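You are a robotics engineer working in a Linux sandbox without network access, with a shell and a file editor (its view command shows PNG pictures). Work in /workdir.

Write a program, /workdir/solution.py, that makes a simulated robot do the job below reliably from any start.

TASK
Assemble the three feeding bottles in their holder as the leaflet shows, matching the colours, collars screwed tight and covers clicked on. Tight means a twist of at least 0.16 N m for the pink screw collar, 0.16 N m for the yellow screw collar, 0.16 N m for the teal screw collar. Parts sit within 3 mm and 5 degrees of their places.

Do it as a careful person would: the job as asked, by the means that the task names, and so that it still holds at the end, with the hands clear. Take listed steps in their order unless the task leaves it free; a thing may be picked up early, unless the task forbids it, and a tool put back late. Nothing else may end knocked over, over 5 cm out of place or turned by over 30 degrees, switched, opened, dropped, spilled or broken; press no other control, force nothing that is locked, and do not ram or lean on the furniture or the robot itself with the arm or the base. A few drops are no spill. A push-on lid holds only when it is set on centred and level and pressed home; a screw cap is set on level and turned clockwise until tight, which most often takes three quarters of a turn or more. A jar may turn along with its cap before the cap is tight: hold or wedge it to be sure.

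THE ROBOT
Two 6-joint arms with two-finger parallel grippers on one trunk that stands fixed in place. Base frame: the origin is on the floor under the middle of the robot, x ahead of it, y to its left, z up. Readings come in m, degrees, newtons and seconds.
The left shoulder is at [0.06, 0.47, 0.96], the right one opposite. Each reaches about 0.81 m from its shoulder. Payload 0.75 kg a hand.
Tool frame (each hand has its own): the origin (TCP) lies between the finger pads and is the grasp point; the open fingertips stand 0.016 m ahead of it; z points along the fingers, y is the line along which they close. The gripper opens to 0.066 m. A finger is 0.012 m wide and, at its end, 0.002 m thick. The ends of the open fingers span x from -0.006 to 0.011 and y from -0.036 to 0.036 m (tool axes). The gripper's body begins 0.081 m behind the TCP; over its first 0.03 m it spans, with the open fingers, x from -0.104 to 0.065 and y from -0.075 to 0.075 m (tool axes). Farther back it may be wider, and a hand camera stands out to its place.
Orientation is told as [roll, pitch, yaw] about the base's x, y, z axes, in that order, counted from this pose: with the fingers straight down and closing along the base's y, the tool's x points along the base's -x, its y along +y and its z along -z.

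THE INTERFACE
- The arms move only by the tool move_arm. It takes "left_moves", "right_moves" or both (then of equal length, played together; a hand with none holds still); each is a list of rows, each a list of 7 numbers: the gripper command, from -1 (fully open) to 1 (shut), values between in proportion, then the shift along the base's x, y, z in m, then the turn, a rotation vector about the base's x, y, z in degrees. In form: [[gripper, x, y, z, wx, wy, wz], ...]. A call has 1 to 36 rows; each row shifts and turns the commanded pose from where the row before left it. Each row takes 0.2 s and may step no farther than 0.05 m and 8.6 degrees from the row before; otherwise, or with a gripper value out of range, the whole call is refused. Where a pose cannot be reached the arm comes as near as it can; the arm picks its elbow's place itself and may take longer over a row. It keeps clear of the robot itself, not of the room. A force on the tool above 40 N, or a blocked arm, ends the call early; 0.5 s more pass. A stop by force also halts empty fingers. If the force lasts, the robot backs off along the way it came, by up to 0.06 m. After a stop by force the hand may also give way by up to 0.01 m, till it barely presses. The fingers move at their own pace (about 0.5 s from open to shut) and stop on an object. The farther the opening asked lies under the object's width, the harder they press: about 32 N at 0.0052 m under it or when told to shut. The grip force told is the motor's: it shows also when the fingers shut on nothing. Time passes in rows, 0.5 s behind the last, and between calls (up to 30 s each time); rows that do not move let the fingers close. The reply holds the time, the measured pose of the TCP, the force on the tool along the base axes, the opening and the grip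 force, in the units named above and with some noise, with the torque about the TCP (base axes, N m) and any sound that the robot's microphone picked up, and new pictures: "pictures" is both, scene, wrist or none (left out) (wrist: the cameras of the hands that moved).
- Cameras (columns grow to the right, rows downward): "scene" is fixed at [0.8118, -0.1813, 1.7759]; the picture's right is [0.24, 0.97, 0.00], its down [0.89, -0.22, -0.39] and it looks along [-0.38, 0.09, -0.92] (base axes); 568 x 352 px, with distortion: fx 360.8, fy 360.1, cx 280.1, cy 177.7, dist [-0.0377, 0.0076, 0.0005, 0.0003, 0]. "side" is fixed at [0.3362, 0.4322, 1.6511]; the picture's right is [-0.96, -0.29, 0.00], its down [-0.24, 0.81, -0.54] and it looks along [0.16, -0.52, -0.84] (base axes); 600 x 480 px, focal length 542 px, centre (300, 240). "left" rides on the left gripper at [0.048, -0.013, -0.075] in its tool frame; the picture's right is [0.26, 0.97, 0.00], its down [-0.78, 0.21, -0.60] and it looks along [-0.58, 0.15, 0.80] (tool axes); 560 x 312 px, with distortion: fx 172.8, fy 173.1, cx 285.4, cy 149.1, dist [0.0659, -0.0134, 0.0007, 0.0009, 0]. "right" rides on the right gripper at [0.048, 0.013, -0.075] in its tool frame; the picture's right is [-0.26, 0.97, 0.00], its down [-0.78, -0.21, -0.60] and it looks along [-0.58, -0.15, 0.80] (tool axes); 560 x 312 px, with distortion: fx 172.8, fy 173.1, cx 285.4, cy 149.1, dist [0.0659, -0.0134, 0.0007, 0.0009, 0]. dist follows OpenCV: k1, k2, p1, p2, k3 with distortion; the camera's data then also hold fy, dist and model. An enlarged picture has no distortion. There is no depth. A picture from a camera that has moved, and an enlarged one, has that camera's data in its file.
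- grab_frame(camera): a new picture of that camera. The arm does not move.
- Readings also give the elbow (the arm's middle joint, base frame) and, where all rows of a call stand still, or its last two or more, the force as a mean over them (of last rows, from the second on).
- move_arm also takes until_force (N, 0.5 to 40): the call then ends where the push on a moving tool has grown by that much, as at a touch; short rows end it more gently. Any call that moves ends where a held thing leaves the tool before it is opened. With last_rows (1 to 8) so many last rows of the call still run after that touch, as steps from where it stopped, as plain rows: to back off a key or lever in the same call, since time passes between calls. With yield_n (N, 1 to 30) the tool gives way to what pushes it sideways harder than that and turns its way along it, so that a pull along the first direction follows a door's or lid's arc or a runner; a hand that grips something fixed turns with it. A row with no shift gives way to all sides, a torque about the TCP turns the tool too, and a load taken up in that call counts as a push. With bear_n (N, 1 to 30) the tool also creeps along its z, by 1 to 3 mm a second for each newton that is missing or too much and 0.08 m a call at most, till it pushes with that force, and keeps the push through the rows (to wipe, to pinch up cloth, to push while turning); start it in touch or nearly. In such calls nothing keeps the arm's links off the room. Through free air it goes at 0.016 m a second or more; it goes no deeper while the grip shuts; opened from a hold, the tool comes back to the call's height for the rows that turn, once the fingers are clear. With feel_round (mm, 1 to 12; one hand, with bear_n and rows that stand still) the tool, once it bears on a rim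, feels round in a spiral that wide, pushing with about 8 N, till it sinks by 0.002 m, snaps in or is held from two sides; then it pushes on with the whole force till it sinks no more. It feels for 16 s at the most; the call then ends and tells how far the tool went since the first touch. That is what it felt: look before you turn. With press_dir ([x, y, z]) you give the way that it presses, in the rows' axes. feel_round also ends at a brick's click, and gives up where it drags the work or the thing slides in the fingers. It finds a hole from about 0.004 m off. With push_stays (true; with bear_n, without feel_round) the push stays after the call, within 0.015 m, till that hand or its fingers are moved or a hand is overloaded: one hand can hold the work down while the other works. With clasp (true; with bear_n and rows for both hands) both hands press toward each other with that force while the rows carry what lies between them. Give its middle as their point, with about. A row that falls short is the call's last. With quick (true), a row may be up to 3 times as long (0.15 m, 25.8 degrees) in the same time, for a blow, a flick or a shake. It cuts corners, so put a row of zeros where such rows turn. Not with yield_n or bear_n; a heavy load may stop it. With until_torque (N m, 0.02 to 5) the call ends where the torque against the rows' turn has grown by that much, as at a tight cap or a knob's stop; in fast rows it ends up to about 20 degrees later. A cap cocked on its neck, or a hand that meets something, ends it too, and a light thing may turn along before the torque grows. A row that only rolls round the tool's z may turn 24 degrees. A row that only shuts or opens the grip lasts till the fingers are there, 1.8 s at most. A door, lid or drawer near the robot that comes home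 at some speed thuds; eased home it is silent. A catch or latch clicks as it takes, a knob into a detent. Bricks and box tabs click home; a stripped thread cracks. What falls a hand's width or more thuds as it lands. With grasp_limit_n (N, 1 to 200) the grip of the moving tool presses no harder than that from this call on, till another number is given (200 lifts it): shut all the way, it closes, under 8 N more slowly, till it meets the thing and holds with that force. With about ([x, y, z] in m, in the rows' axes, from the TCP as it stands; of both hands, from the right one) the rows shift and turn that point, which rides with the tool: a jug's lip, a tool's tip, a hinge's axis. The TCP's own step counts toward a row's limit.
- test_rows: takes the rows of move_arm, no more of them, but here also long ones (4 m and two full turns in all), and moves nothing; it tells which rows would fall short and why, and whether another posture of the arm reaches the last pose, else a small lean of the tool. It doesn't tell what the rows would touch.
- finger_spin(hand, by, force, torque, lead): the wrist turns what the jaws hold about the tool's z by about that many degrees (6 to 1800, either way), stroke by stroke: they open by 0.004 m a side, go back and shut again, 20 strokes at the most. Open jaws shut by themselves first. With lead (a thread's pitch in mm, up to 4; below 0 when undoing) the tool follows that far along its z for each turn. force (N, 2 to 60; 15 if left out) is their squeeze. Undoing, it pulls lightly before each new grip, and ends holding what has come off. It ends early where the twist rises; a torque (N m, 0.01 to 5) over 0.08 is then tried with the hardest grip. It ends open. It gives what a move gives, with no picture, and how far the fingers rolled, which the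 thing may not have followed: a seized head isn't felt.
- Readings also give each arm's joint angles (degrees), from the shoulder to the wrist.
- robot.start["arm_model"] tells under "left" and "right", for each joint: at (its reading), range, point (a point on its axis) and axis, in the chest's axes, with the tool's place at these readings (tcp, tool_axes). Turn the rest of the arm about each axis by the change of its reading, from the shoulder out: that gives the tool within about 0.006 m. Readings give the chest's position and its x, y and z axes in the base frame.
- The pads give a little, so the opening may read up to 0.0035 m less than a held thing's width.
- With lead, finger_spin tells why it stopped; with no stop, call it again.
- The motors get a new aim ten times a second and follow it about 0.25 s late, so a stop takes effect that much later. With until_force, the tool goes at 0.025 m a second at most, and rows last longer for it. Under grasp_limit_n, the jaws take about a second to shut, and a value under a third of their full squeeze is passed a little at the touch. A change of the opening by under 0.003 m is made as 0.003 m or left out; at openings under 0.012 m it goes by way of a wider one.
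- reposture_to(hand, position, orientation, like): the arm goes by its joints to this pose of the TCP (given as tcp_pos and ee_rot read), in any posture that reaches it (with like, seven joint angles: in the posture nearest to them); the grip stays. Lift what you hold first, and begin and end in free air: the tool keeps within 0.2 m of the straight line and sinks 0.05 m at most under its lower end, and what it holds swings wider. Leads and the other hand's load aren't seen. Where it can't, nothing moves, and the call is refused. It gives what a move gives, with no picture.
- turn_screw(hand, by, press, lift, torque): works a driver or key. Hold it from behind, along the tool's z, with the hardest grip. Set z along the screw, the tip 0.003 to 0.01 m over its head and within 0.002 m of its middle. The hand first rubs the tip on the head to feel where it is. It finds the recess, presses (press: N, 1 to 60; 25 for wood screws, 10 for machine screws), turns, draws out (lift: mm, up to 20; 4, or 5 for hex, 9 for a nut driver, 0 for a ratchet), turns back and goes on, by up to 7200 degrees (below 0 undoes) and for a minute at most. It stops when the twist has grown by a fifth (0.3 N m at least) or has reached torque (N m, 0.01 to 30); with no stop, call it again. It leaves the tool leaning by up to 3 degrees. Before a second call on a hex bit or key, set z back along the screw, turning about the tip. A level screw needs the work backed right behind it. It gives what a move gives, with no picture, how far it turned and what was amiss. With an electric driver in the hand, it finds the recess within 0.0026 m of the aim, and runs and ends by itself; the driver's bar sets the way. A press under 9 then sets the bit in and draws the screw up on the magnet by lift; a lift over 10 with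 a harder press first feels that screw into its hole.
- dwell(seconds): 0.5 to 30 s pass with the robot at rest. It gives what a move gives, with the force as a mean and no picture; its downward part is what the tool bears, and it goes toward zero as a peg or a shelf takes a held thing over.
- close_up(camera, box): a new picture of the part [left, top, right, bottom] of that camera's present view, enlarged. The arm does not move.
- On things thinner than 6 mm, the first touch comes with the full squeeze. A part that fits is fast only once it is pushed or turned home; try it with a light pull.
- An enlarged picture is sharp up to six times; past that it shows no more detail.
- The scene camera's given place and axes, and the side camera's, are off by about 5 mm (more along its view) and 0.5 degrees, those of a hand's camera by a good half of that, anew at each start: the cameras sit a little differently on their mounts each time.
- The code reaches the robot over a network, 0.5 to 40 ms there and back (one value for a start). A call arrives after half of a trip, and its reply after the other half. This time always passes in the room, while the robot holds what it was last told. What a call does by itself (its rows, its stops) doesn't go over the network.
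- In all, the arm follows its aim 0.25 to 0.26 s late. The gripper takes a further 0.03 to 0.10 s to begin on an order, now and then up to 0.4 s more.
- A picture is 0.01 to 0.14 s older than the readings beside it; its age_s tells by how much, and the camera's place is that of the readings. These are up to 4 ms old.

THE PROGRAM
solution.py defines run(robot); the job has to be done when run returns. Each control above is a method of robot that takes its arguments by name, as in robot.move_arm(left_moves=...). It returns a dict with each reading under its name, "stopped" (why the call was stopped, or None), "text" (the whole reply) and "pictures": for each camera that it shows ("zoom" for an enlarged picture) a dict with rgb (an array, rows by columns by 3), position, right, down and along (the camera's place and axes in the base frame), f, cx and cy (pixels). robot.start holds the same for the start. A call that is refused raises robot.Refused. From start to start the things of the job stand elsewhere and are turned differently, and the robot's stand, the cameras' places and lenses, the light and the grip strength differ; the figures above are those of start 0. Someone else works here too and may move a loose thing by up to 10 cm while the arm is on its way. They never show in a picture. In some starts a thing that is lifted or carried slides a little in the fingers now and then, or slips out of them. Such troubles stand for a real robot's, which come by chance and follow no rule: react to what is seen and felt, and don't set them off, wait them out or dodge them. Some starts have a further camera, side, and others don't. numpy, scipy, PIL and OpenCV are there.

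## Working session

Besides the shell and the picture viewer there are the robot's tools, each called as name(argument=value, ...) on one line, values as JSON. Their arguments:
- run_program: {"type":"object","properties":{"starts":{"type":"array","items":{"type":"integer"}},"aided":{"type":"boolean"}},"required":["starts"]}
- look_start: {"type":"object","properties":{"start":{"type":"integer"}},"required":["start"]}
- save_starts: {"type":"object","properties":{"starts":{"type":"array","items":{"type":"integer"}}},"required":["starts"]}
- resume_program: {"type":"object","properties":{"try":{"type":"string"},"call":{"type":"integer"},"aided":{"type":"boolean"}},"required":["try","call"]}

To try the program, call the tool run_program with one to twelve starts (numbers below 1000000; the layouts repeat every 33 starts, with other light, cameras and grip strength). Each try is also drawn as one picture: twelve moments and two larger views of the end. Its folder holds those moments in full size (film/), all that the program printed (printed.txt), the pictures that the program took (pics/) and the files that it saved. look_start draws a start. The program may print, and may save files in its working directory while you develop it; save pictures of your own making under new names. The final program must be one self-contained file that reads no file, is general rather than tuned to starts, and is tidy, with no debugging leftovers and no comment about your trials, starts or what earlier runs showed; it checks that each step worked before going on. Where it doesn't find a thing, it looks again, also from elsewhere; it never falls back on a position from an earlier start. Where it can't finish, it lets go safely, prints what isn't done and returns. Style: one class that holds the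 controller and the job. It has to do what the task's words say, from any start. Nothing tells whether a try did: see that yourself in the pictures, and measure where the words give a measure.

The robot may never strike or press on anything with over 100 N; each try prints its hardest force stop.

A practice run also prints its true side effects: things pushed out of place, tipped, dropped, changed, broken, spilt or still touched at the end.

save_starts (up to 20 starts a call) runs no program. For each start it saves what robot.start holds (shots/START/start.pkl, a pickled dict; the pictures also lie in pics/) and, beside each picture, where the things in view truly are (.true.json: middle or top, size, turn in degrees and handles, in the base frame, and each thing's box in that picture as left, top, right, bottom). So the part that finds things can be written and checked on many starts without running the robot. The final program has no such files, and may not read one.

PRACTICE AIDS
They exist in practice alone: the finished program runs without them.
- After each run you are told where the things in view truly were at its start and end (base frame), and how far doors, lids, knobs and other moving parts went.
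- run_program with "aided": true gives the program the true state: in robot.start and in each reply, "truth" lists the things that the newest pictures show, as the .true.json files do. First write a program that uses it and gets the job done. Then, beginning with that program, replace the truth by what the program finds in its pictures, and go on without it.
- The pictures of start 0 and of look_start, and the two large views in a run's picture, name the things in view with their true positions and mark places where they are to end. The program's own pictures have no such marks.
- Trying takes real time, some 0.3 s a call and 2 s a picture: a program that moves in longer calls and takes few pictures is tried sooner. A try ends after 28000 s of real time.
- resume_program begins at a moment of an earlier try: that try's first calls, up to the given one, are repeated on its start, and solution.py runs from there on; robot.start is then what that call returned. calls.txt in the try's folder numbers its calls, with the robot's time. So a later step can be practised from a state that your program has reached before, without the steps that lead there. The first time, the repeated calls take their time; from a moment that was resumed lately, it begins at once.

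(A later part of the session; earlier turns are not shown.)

```bash
cd /workdir; cat solution.py; wc -l dev/src/*.py; ls runs
```

```text
import sys; sys.path.insert(0,'/workdir/dev')
from devjob import *
def screws(j):
    for c in COLOURS:
        for p in j.stacks[c]: p.fast=p.kind!='collar'; p.turned=0.0
        j.stacks[c][-1].level+=THREAD_DEPTH
    j.screw('yellow'); j.note('mark','y')
    j.screw('teal'); j.note('mark','t')
def run(robot):
    main(robot,screws,'/workdir/runs/012_start49/ck/369_collar_teal.pkl')
   127 dev/src/10_geometry.py
    60 dev/src/20_colours.py
   119 dev/src/30_shapes.py
   489 dev/src/40_vision.py
   101 dev/src/50_hand.py
   392 dev/src/60_job.py
   184 dev/src/70_plan.py
   417 dev/src/80_act.py
  1889 total
003_start4
004_start4
005_start4
005_start5
006_start33
006_start36
006_start43
006_start46
006_start62
006_start63
007_start49
007_start52
008_start49
009_start40
009_start41
009_start44
009_start49
010_start40
010_start41
010_start44
010_start49
011_start40
011_start49
012_start40
012_start41
012_start49
013_start49
014_start49
015_start49
016_start49
017_start49
018_start49
019_start49
```

```bash
cd /workdir/dev; cat src/80_act.py
```

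```text
    # ---- seeing single parts

    def neighbours(self, T, without=()):
        return [(shape, pose) for shape, pose in self.bodies(without) if norm(pose[:3, 3] - T[:3, 3]) < 0.18]

    def locate(self, arm, part, radius):
        """Measure where a loose part is, within a distance of where it was last seen."""
        view = self.hand_view(arm, apply(part.T, part.shape.skin), radius + 0.008)
        others = self.neighbours(part.T, [part])
        finds = [sharpen([view], part.shape, part.T, rest_spread(part.T), others, 6 if radius else 2.5)]
        if radius:
            finds += fit_part([view], part.kind, part.shape, apply(part.T, part.shape.anchor), radius, self.board, others)
        best = max(finds, key=lambda find: find.support * (find.share + 1))
        self.note("locate", part.kind, view, [(part.shape, best.T)], part.T, best.share, best.support)
        if best.support < 0.5 or best.support + best.share < 0.75:
            raise RuntimeError(f"a {part.kind} is not where it was seen")
        part.T = respun(best.T, part.T)

    def holds(self, arm):
        """Whether the fingers are apart by about the width of the part that they should hold."""
        return arm.held is not None and 0.4 * arm.held.width < self.finger_gap(arm) < arm.held.width + 0.014

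    def held_pose(self, arm):
        return self.tool(arm) @ inverse(arm.held.grasp)

    def inspect(self, arm, also=np.zeros((0, 3))):
        """Measure how the held part sits in the fingers. Returns the view, which also shows the points given."""
        part = arm.held
        if not self.holds(arm):
            raise RuntimeError(f"a {part.kind} is not in the fingers")
        view = self.hand_view(arm, np.vstack([apply(self.held_pose(arm), part.shape.skin), also]), 0.008)
        T, pads = view.tool @ inverse(part.grasp), view.tool @ frame(UP * 0.008)
        others = self.neighbours(T)

        def better(best, starts, squashes):
            for start in starts:
                for squash in squashes:
                    find = sharpen([view], part.shape, start, [0.004] * 3 + [0.15] * 3, others, 4, (pads[:3, 1], squash))
                    if find.support > best.support:
                        best, best.squash = find, squash
            return best

        best = better(Record(support=-1), [T], [part.squash])
        for enough, axis, swings, slides in ((0.92, 1, (-5, 5), (0,)), (0.8, 1, (-12, 0, 12), (-5, 5)),
                                             (0.8, 1, (-30, -20, 20, 30), (0,)), (0.6, 2, (-25, -12, 12, 25), (0,)),
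                                             (0.6, 0, (-20, 20), (0,)), (0.6, 1, (-45, 0, 45), (-12, -6))):
            if best.support < enough:
                best = better(best, [frame(UP * slide * MM) @ pads @ turn(axis, swing * DEG) @ inverse(pads) @ T
                                     for swing in swings for slide in slides], [part.squash])
        if part.kind == "teat":
            best = better(best, [best.T], part.squash + np.array([0, -0.02, 0.02, -0.05, 0.05, -0.09, 0.09]))
        self.note("inspect", part.kind, view, [(part.shape, best.T)], T, best.squash, best.support)
        view.shows_part = best.support > 0.45
        if view.shows_part:
            part.grasp, part.squash = inverse(respun(best.T, T)) @ view.tool, best.squash
        return view

    def sight_stack(self, view, colour, foot, others=()):
        """Where the foot of a bottle, or its empty ring, is in a view."""
        members = [(part.shape, part.level) for part in self.stacks[colour]] or [(SHAPES["ring", colour], 0)]
        top = UP * max(height + shape.height for shape, height in members)
        foot = frame([*foot[:2, 3], self.ring_pose(colour)[2, 3]], self.board[:3, :3])
        fit = align([view], stack_edges(members, others), foot, top, [0.003] * 3 + [0.01] * 3,
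                    search_widths([view], apply(foot, top), 4), 0.25 * MM)
        self.note("stack", colour, view, [(shape, fit.T @ frame(UP * height)) for shape, height in members], foot, fit.count, fit.support)
        return frame(apply(fit.T, top) - top, self.board[:3, :3]) if fit.support > 0.3 else foot

    def sight(self, arm, colour, foot):
        """Measure, in one picture, the held part in the fingers and the stack under it. Returns the stack's foot."""
        part = arm.held
        view = self.inspect(arm, apply(foot, circle(0.028, {"bottle": 0.012, "tube": 0.07}.get(part.kind, 0.09), 12)))
        if not view.shows_part:
            raise RuntimeError(f"a {part.kind} sits oddly in the fingers")
        return self.sight_stack(view, colour, foot, [(part.shape, self.held_pose(arm))])

    def check_place(self, arm, part, colour, foot, rest):
        """Look for a part that is not yet counted to a stack on top of it; it should rest so high over its place.

        It is added to the stack if it sits well, and to the loose parts if it sits askew. Returns whether it sits well.
        """
        part.level = SEATS[part.kind][0] * MM + rest
        part.T = foot @ frame(UP * part.level)
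        view = self.hand_view(arm, apply(part.T, part.shape.skin), 0.016)
        place = self.sight_stack(view, colour, foot, [(part.shape, part.T)]) @ frame(UP * part.level)
        others, best = self.neighbours(place), Record(support=0)
        for above, heading, tilt in [(0, 0, 0), (4, 0, 0), (8, 0, 0), (-4, 0, 0)] + [(4, k, 12) for k in range(0, 360, 60)]:
            if best.support < 0.85 or not tilt:
                start = place @ frame(UP * above * MM) @ turn(2, heading * DEG) @ turn(1, tilt * DEG)
                find = sharpen([view], part.shape, start, [0.002] * 2 + [0.004] + [0.1] * 3, others, 4)
                best = max(best, find, key=lambda find: find.support - 0.02 * (find is not best))
        if best.support < 0.5:
            return False
        self.note("seated", part.kind, view, [(part.shape, best.T)], place, best.share, best.support)
        off = apply(inverse(place) @ best.T, part.shape.anchor) - part.shape.anchor
        if norm(off[:2]) > 4 * MM or off[2] > 4.5 * MM or angle_between(best.T[:3, 2], UP) > 5 * DEG:
            part.T = best.T
            self.loose.append(part)
            return False
        part.T = self.ring_pose(colour) @ frame(UP * part.level)
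        self.stacks[colour].append(part)
        return True

    # ---- taking and setting down

    def hover_posture(self, arm, T, distance):
        """The posture that holds the tool as far back from T as it can be, up to a distance."""
        options = self.joints_for(arm, np.array([backed_off(T, share * distance) for share in (1, 0.8, 0.6, 0.4, 0)]))
        return options[np.argmin(np.minimum(strain(options), 50) + 3 * np.arange(5) + 99 * np.isnan(options).any(1))]

    def pick(self, part, colour, plan):
        """Take a loose part that is meant for a ring. Returns the plan that it was in the end taken by."""
        for _ in range(4):
            arm, expected = plan.arm, part.T
            self.note("plan", arm.name, plan.cost, plan.direct, plan.width / MM, angle_between(plan.pose[:3, 2], -part.T[:3, 2]) / DEG)
            arm.gap = opening(plan.width, plan.margin)
            self.travel(arm, self.hover_posture(arm, plan.pose, 0.065))
            self.locate(arm, part, 0.012)
            change = difference(part.T @ frame(part.shape.anchor), expected @ frame(part.shape.anchor))
            if norm(change[:3]) < 0.004 and norm(change[3:]) < 5 * DEG:
                break
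            plan = self.plan_pick(part, colour)
            if plan is None:
                raise RuntimeError(f"there is no way to take hold of a {part.kind}")
        else:
            raise RuntimeError(f"a {part.kind} does not keep still")
        hold = inverse(expected) @ plan.pose
        self.move_line(arm, backed_off(part.T @ hold, 0.025))
        self.locate(arm, part, 0)
        self.move_line(arm, part.T @ hold, 0.008)
        self.settle(arm, part.T @ hold, 1.5 * MM, 1.5 * MM, 3)
        self.set_gap(arm, 0, grasp_limit_n=GRIP_FORCES[part.kind])
        self.note("gripped", self.finger_gap(arm) / MM, self.reading[arm.name + "_gripper_force"], difference(self.tool(arm), part.T @ hold)[:3] / MM)
        self.loose = [other for other in self.loose if other is not part]
        part.grasp, part.width, part.squash = inverse(part.T) @ self.tool(arm), plan.width, 0.83 if part.kind == "teat" else 1
        arm.held = part
        if self.holds(arm):
            self.set_gap(arm, 0)
            self.lift_clear(arm)
        self.inspect(arm)
        return plan

    def lift_clear(self, arm):
        """Lift the held part out of whatever it stands in."""
        heights = np.arange(0.03, 0.11, 0.01)
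        room = self.clearance(frame(UP * heights[:, None]) @ self.tool(arm), self.load_points(arm))
        self.lift(arm, heights[np.argmax(np.minimum(room, 3 * MM))])

    def let_go(self, arm, width):
        """Open the fingers and draw back."""
        self.set_gap(arm, opening(width, LEAVING_MARGIN))
        arm.held = None
        self.move_line(arm, self.tool(arm, self.hover_posture(arm, self.tool(arm), 0.04)), 0.01)

    def set_aside(self, arm, colour):
        """Put the held part down on the mat, so that it can be taken in a better way."""
        part = arm.held
        finishes = [(other, self.seat_costs(other, part.kind, colour)) for other in self.arms]
        for _ in range(3):
            grasp = part.grasp
            stance = self.best_stance(part, [(arm, grasp_table(grasp, part.width).view(np.recarray), np.zeros(1))], finishes)
            if stance is None:
                raise RuntimeError(f"there is no room to set down a {part.kind}")
            self.note("aside", stance.cost, stance.rest[:3, 3], stance.rest[:3, 2])
            self.travel(arm, self.joints_for(arm, frame(UP * 0.03) @ stance.pose))
            self.inspect(arm)
            if angle_between(inverse(grasp)[:3, 2], inverse(part.grasp)[:3, 2]) < 6 * DEG:
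                break
        pose = stance.pose @ inverse(grasp) @ part.grasp
        self.move_line(arm, frame(UP * 0.008) @ pose, 0.008)
        self.move_line(arm, pose, 0.004)
        self.settle(arm, pose, 3 * MM, 1.5 * MM)
        if self.bears(arm):
            self.relax(arm)
        part.T = stance.rest
        self.loose.append(part)
        self.let_go(arm, part.width)

    def seat(self, arm, colour):
        """Bring the held part to its place on a ring's stack, or set it aside if its grasp does not allow that."""
        part, foot = arm.held, self.ring_pose(colour)
        height, clear, line_up, entered, drop = np.array(SEATS[part.kind]) * MM
        cost = self.rate_seat(arm, part.kind, colour, grasp_table(part.grasp, part.width).view(np.recarray))[:, 0]
        self.note("seat cost", cost.min())
        if cost.min() > 7:
            return self.set_aside(arm, colour)
        spin = self.TURNS[np.argmin(cost)]

        def pose(above):
            return foot @ frame(UP * (height + above)) @ spin @ part.grasp

        self.travel(arm, self.joints_for(arm, pose(clear)))
        foot = self.sight(arm, colour, foot)
        for _ in range(8):
            self.move_line(arm, pose(line_up), 0.006)
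            foot = self.sight(arm, colour, foot)
            self.settle(arm, pose(line_up), {"bottle": 1.5, "tube": 2, "collar": 1}.get(part.kind, 0.6) * MM)
            self.note("lined", difference(self.held_pose(arm), pose(line_up) @ inverse(part.grasp)) / np.repeat([MM, DEG], 3))
            self.move_line(arm, pose(entered), 0.003)
            foot = self.sight(arm, colour, foot)
            off = difference(self.held_pose(arm), pose(entered) @ inverse(part.grasp))
            self.note("down", off / np.repeat([MM, DEG], 3), self.reading[arm.name + "_ft_force"])
            if off[2] < 4 * MM:
                break
            self.relax(arm)
        else:
            raise RuntimeError(f"the {part.kind} does not go onto the {colour} bottle's place")
        if drop < entered:
            self.move_line(arm, frame(UP * (drop - entered)) @ self.tool(arm), 0.004)
        if self.bears(arm):
            self.relax(arm)
        self.let_go(arm, part.width)
        part.fast, part.turned = part.kind not in ("collar", "cover"), 0.0
        if not self.check_place(arm, part, colour, foot, THREAD_DEPTH * (part.kind == "collar")):
            raise RuntimeError(f"the {part.kind} of the {colour} bottle does not sit well")

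    # ---- screwing and pressing

    def stroke(self, plan, foot, level):
        """Grip a collar and turn it clockwise, with its bottle pressed down and, as planned, tipped to wedge it.

        Returns how far it turned, and whether the twist stopped it.
        """
        arm, place = plan.arm, frame(UP * level) @ turn(2, plan.first)
        self.settle(arm, foot @ place @ plan.hold, MM, 2 * MM, 2)
        self.set_gap(arm, 0, grasp_limit_n=200)
        if abs(self.finger_gap(arm) / MM - GRIPS["collar"][0][2]) > 4:
            raise RuntimeError("the fingers do not meet the collar")
        grasp, q = inverse(foot @ place) @ self.tool(arm), self.joints(arm)
        lead = dead_band(q) * [0, 1, 1, 0, 0, 0] * np.sign(bend(q, -UP))
        down, side = -(11 if plan.lean else 13) * UP, plan.way * 18 * plan.lean
        shares = np.linspace(0, 1, 5 if plan.lean else 1)

        def pose(turned, share=1.0):
            return tipped(foot, plan.way, share * plan.lean) @ place @ turn(2, -turned) @ grasp

        self.move_through(arm, [pose(0, share) for share in shares], down + np.outer(shares, side), lead=lead)
        self.note("leaning", difference(self.tool(arm), pose(0)) / np.repeat([MM, DEG], 3), self.reading[arm.name + "_ft_force"])
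        self.note("truth", foot)
        sweep = plan.first - plan.last
        angles = np.linspace(0, sweep, int(sweep / ((2 if plan.lean else 7) * DEG)) + 2)[1:]
        tight = self.move_through(arm, [pose(angle) for angle in angles], down + side, blind=True, lead=lead,
                                  **({"until_torque": TIGHT_TWIST} if plan.lean else {}))
        turned = difference(pose(0), self.tool(arm))[3:] @ tipped(foot, plan.way, plan.lean)[:3, 2]
        self.note("stroke", plan.lean / DEG, turned / DEG, tight, difference(self.tool(arm), pose(turned)) / np.repeat([MM, DEG], 3), self.reading[arm.name + "_ft_force"], self.reading[arm.name + "_moment"][2])
        self.note("truth", foot)
        if plan.lean:
            self.move_through(arm, [pose(turned, share) for share in shares[::-1]], down / 2, blind=True, lead=lead)
        self.relax(arm)
        self.set_gap(arm, opening(GRIPS["collar"][0][2] * MM, STROKE_MARGIN))
        self.note("truth", foot)
        return turned, tight

    def screw(self, colour):
        """Run a collar down its thread, then tighten it until the twist stops it twice in a row."""
        collar, foot, stops = self.stacks[colour][-1], self.ring_pose(colour), 0
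        width, seat = GRIPS["collar"][0][2] * MM, SEATS["collar"][0] * MM
        for lean in (0, *WEDGE_TILTS):
            plan, turned = self.plan_strokes(colour, lean), 0.0
            arm, goal = plan.arm, collar.turned + 110 * DEG if lean else THREAD_TURN - 25 * DEG
            self.note("strokes", arm.name, plan.first / DEG, plan.last / DEG, plan.cost, plan.way, np.degrees(np.arccos(-plan.hold[2, 2])))
            arm.gap = opening(width, STROKE_MARGIN)
            self.travel(arm, self.hover_posture(arm, collar.T @ turn(2, plan.first) @ plan.hold, 0.04))
            while (collar.turned < goal or stops == 1) and stops < 2:
                arc = [foot @ frame(UP * collar.level) @ turn(2, plan.first - angle) @ plan.hold
                       for angle in np.linspace(turned, 0, int(abs(turned) / (8 * DEG)) + 2)]
                self.move_line(arm, arc[0], 0.01)
                self.move_through(arm, arc[1:])
                foot = self.sight_stack(self.hand_view(arm, apply(collar.T, collar.shape.skin), 0.02), colour, foot)
                turned, tight = self.stroke(plan, foot, collar.level)
                collar.turned += max(turned, 10 * DEG)
                collar.level = seat + THREAD_DEPTH * max(1 - collar.turned / THREAD_TURN, 0)
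                stops = stops + 1 if tight and (stops == 0 or turned < 12 * DEG) else 0
            self.let_go(arm, width)
            if stops == 2:
                break
        else:
            raise RuntimeError(f"the {colour} collar does not get tight")
        collar.fast = self.check_place(arm, self.stacks[colour].pop(), colour, foot, 0)
        if not collar.fast:
            raise RuntimeError(f"the {colour} collar is not down on its bottle")

    def hover_over_stack(self, kind, colour):
        """Bring the arm that can best work there over the place of a part in a stack. Returns the arm."""
        holds = grasps(kind)
        holds = holds[holds.suits & (holds.slant > 17 * DEG) & (holds.slant < 62 * DEG)]
        options = []
        for arm in self.arms:
            cost, poses = self.rate(arm, self.seat_pose(kind, colour), holds, LEAVING_MARGIN, self.bodies(), (0, 0.05))
            best = np.unravel_index(np.argmin(cost + holds.slant), cost.shape)
            options.append((cost[best] + holds.slant[best[1]], arm, poses[best]))
        cost, arm, pose = min(options, key=lambda option: option[0])
        if not np.isfinite(cost):
            raise RuntimeError(f"no hand gets to the {colour} bottle")
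        arm.gap = opening(holds.width[0], LEAVING_MARGIN)
        self.travel(arm, self.hover_posture(arm, pose, 0.05))
        return arm

    def press(self, colour):
        """Press a cover down with the shut fingertips until it clicks."""
        cover, foot = self.stacks[colour][-1], self.ring_pose(colour)
        arm = self.hover_over_stack("cover", colour)
        attitude, top = self.tool(arm)[:3, :3], UP * (cover.level + cover.shape.height)

        def pose(above):
            return frame(apply(foot, top) + UP * above, attitude) @ frame([-0.005, 0, -0.016])

        self.lift(arm, max(pose(0.015)[2, 3] - self.tool(arm)[2, 3], 0))
        arm.gap = 0.002
        self.move_line(arm, pose(0.012))
        foot = self.sight_stack(self.hand_view(arm, apply(cover.T, cover.shape.skin), 0.02), colour, foot)
        self.settle(arm, pose(0.008), 1.5 * MM)
        self.move_line(arm, pose(0), 0.004)
        drift = np.zeros(6)
        for force in range(6, 60, 5):
            self.move_through(arm, [displaced(pose(0), -drift)], -force * UP, blind=True)
            drift += difference(self.tool(arm), pose(0)) * [0.7, 0.7, 0, 0.7, 0.7, 0]
            self.note("press", force, difference(self.tool(arm), pose(0)) / np.repeat([MM, DEG], 3), self.reading[arm.name + "_ft_force"], self.clicked)
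            if self.clicked or norm(self.reading[arm.name + "_ft_force"]) > 34:
                break
        self.relax(arm)
        self.lift(arm, 0.03)
        cover.fast = self.clicked
        if not cover.fast:
            self.loose.append(self.stacks[colour].pop())
            raise RuntimeError(f"the {colour} cover does not click")

    # ---- the job

    def undone(self, kind):
        """The colours of the bottles for which that step is still to be done."""
        index = STEPS.index(kind)
        return [colour for colour, stack in self.stacks.items() if len(stack) <= index or not stack[index].fast]

    def advance(self, kind):
        """Do the next thing for a step: fasten a part that is in its place, or fetch one."""
        for colour in self.undone(kind):
            if len(self.stacks[colour]) > STEPS.index(kind):
                return self.screw(colour) if kind == "collar" else self.press(colour)
        parts = [part for part in self.loose if part.kind == kind]
        leftward = sum(apply(inverse(self.board), part.T[:3, 3])[1] for part in parts) > 0
        for detours in (False, True):
            for colour in self.undone(kind)[::-1 if leftward else 1]:
                plans = [(self.plan_pick(part, colour, detours), part) for part in parts if part.colour in (None, colour)]
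                plans = [(plan, part) for plan, part in plans if plan and (detours or plan.cost < 4.5)]
                if plans:
                    plan, part = min(plans, key=lambda option: option[0].cost)
                    plan = self.pick(part, colour, plan)
                    self.clicked = False
                    return self.seat(plan.arm, colour) if plan.direct else self.set_aside(plan.arm, colour)
        raise RuntimeError(f"no {kind} is to be seen within reach")

    def free_hands(self, kind):
        """After a mishap: stop pressing, set down what a hand still holds, and draw back."""
        for arm in self.arms:
            self.relax(arm)
            if self.holds(arm):
                self.lift_clear(arm)
                self.set_aside(arm, arm.held.colour or self.undone(kind)[0])
            elif self.tool(arm)[2, 3] < self.board[2, 3] + 0.18:
                arm.held = None
                self.set_gap(arm, min(self.finger_gap(arm) + 2 * LEAVING_MARGIN, FULL_GAP))
                self.lift(arm, 0.05)
            arm.held = None

    def take_stock(self, kind, closely=False):
        """Find the parts for a step; look on the stacks, and with the hands' cameras, for those that are missing."""
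        def missing():
            return sum(wanted == kind for wanted, _ in self.still_wanted()) - sum(part.kind == kind for part in self.loose)

        self.survey(closely)
        for colour in self.undone(kind):
            own = None if kind in ("tube", "teat") else colour
            found = own and any(part.kind == kind and part.colour == own for part in self.loose)
            if missing() and len(self.stacks[colour]) == STEPS.index(kind) and not found:
                part = Record(kind=kind, colour=own, shape=SHAPES[kind, own], fast=kind not in ("collar", "cover"), turned=0.0)
                self.check_place(self.hover_over_stack(kind, colour), part, colour, self.ring_pose(colour),
                                 THREAD_DEPTH * (kind == "collar"))
        if missing() and not closely:
            self.take_stock(kind, True)

    def complete(self, kind):
        """Do one step of the leaflet for all three bottles, going on after mishaps."""
        mishaps, idle, fresh = 0, 0, False
        while self.undone(kind):
            before = len(self.undone(kind))
            try:
                if not fresh:
                    self.free_hands(kind)
                    self.take_stock(kind, closely=idle > 3)
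                    fresh = True
                if self.undone(kind):
                    self.advance(kind)
            except self.MISHAPS as mishap:
                print(f"Trying again: {mishap}")
                self.note("mishap", mishap)
                mishaps, fresh = mishaps + 1, False
            idle = idle + 1 if len(self.undone(kind)) == before else 0
            self.note("mark", f"{kind} {len(self.undone(kind))}")
            if idle > 12:
                raise RuntimeError(f"the {kind}s do not get into their places")

    def prepare(self):
        for arm in self.arms:
            self.park(arm)
        self.find_board()
        for arm in self.arms:
            self.calibrate(arm)
        self.note("mark", "calibrated")

    def work(self):
        if self.board is None:
            self.prepare()
        for kind in STEPS:
            self.complete(kind)
        for arm in self.arms:
            self.park(arm)
```

resume_program(try="012_start49", call=369, aided=true)

```text
start 49: the program ran to its end; ended at 760 s after 238 calls; force stops 0; side effects: none; picture: runs/020_start49/film.png
truly, at the start (base frame, m): pink feeding bottle middle [0.331, -0.045, 0.805], turned 28.0 degrees; blue vent tube middle [0.326, 0.182, 0.764], turned -131.0 degrees; silicone teat middle [0.543, -0.155, 0.773], turned -111.0 degrees; yellow feeding bottle middle [0.29, 0.254, 0.805], turned -173.0 degrees; blue vent tube middle [0.481, 0.246, 0.764], turned 176.0 degrees; silicone teat middle [0.299, -0.181, 0.773], turned 100.0 degrees; teal feeding bottle middle [0.423, 0.331, 0.805], turned 83.0 degrees; blue vent tube middle [0.425, 0.173, 0.764], turned 180.0 degrees; silicone teat middle [0.563, -0.342, 0.773], turned 24.0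 degrees; pink screw collar middle [0.389, -0.244, 0.763], turned -159.0 degrees; pink teat cover middle [0.545, -0.24, 0.776], turned -90.0 degrees; yellow screw collar middle [0.46, -0.163, 0.763], turned -90.0 degrees; yellow teat cover middle [0.29, -0.304, 0.776], turned 74.0 degrees; teal screw collar middle [0.335, 0.068, 0.763], turned 67.0 degrees; teal teat cover middle [0.448, -0.333, 0.776], turned -176.0 degrees; bottle work board middle [0.435, 0.005, 0.767], turned -90.0 degrees
truly, at the end (base frame, m): pink feeding bottle middle [0.459, 0.084, 0.814], turned 43.0 degrees; blue vent tube middle [0.46, 0.005, 0.834], turned 79.0 degrees; silicone teat middle [0.46, 0.005, 0.891], turned -127.0 degrees; yellow feeding bottle middle [0.46, 0.005, 0.814], turned 65.0 degrees; blue vent tube middle [0.457, -0.075, 0.834], turned 55.0 degrees; silicone teat middle [0.458, -0.075, 0.891], turned -42.0 degrees; teal feeding bottle middle [0.458, -0.076, 0.814], turned -2.0 degrees; blue vent tube middle [0.459, 0.084, 0.834], turned 6.0 degrees; silicone teat middle [0.401, -0.038, 0.763], turned 60.0 degrees; pink screw collar middle [0.459, 0.084, 0.874], turned 171.0 degrees; pink teat cover middle [0.545, -0.24, 0.776], turned -90.0 degrees; yellow screw collar middle [0.46, 0.005, 0.868], turned -137.0 degrees; yellow teat cover middle [0.29, -0.304, 0.776], turned 74.0 degrees; teal screw collar middle [0.458, -0.076, 0.868], turned 38.0 degrees; teal teat cover middle [0.448, -0.333, 0.776], turned -176.0 degrees; bottle holder middle [0.459, 0.004, 0.768], turned -91.0 degrees
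```

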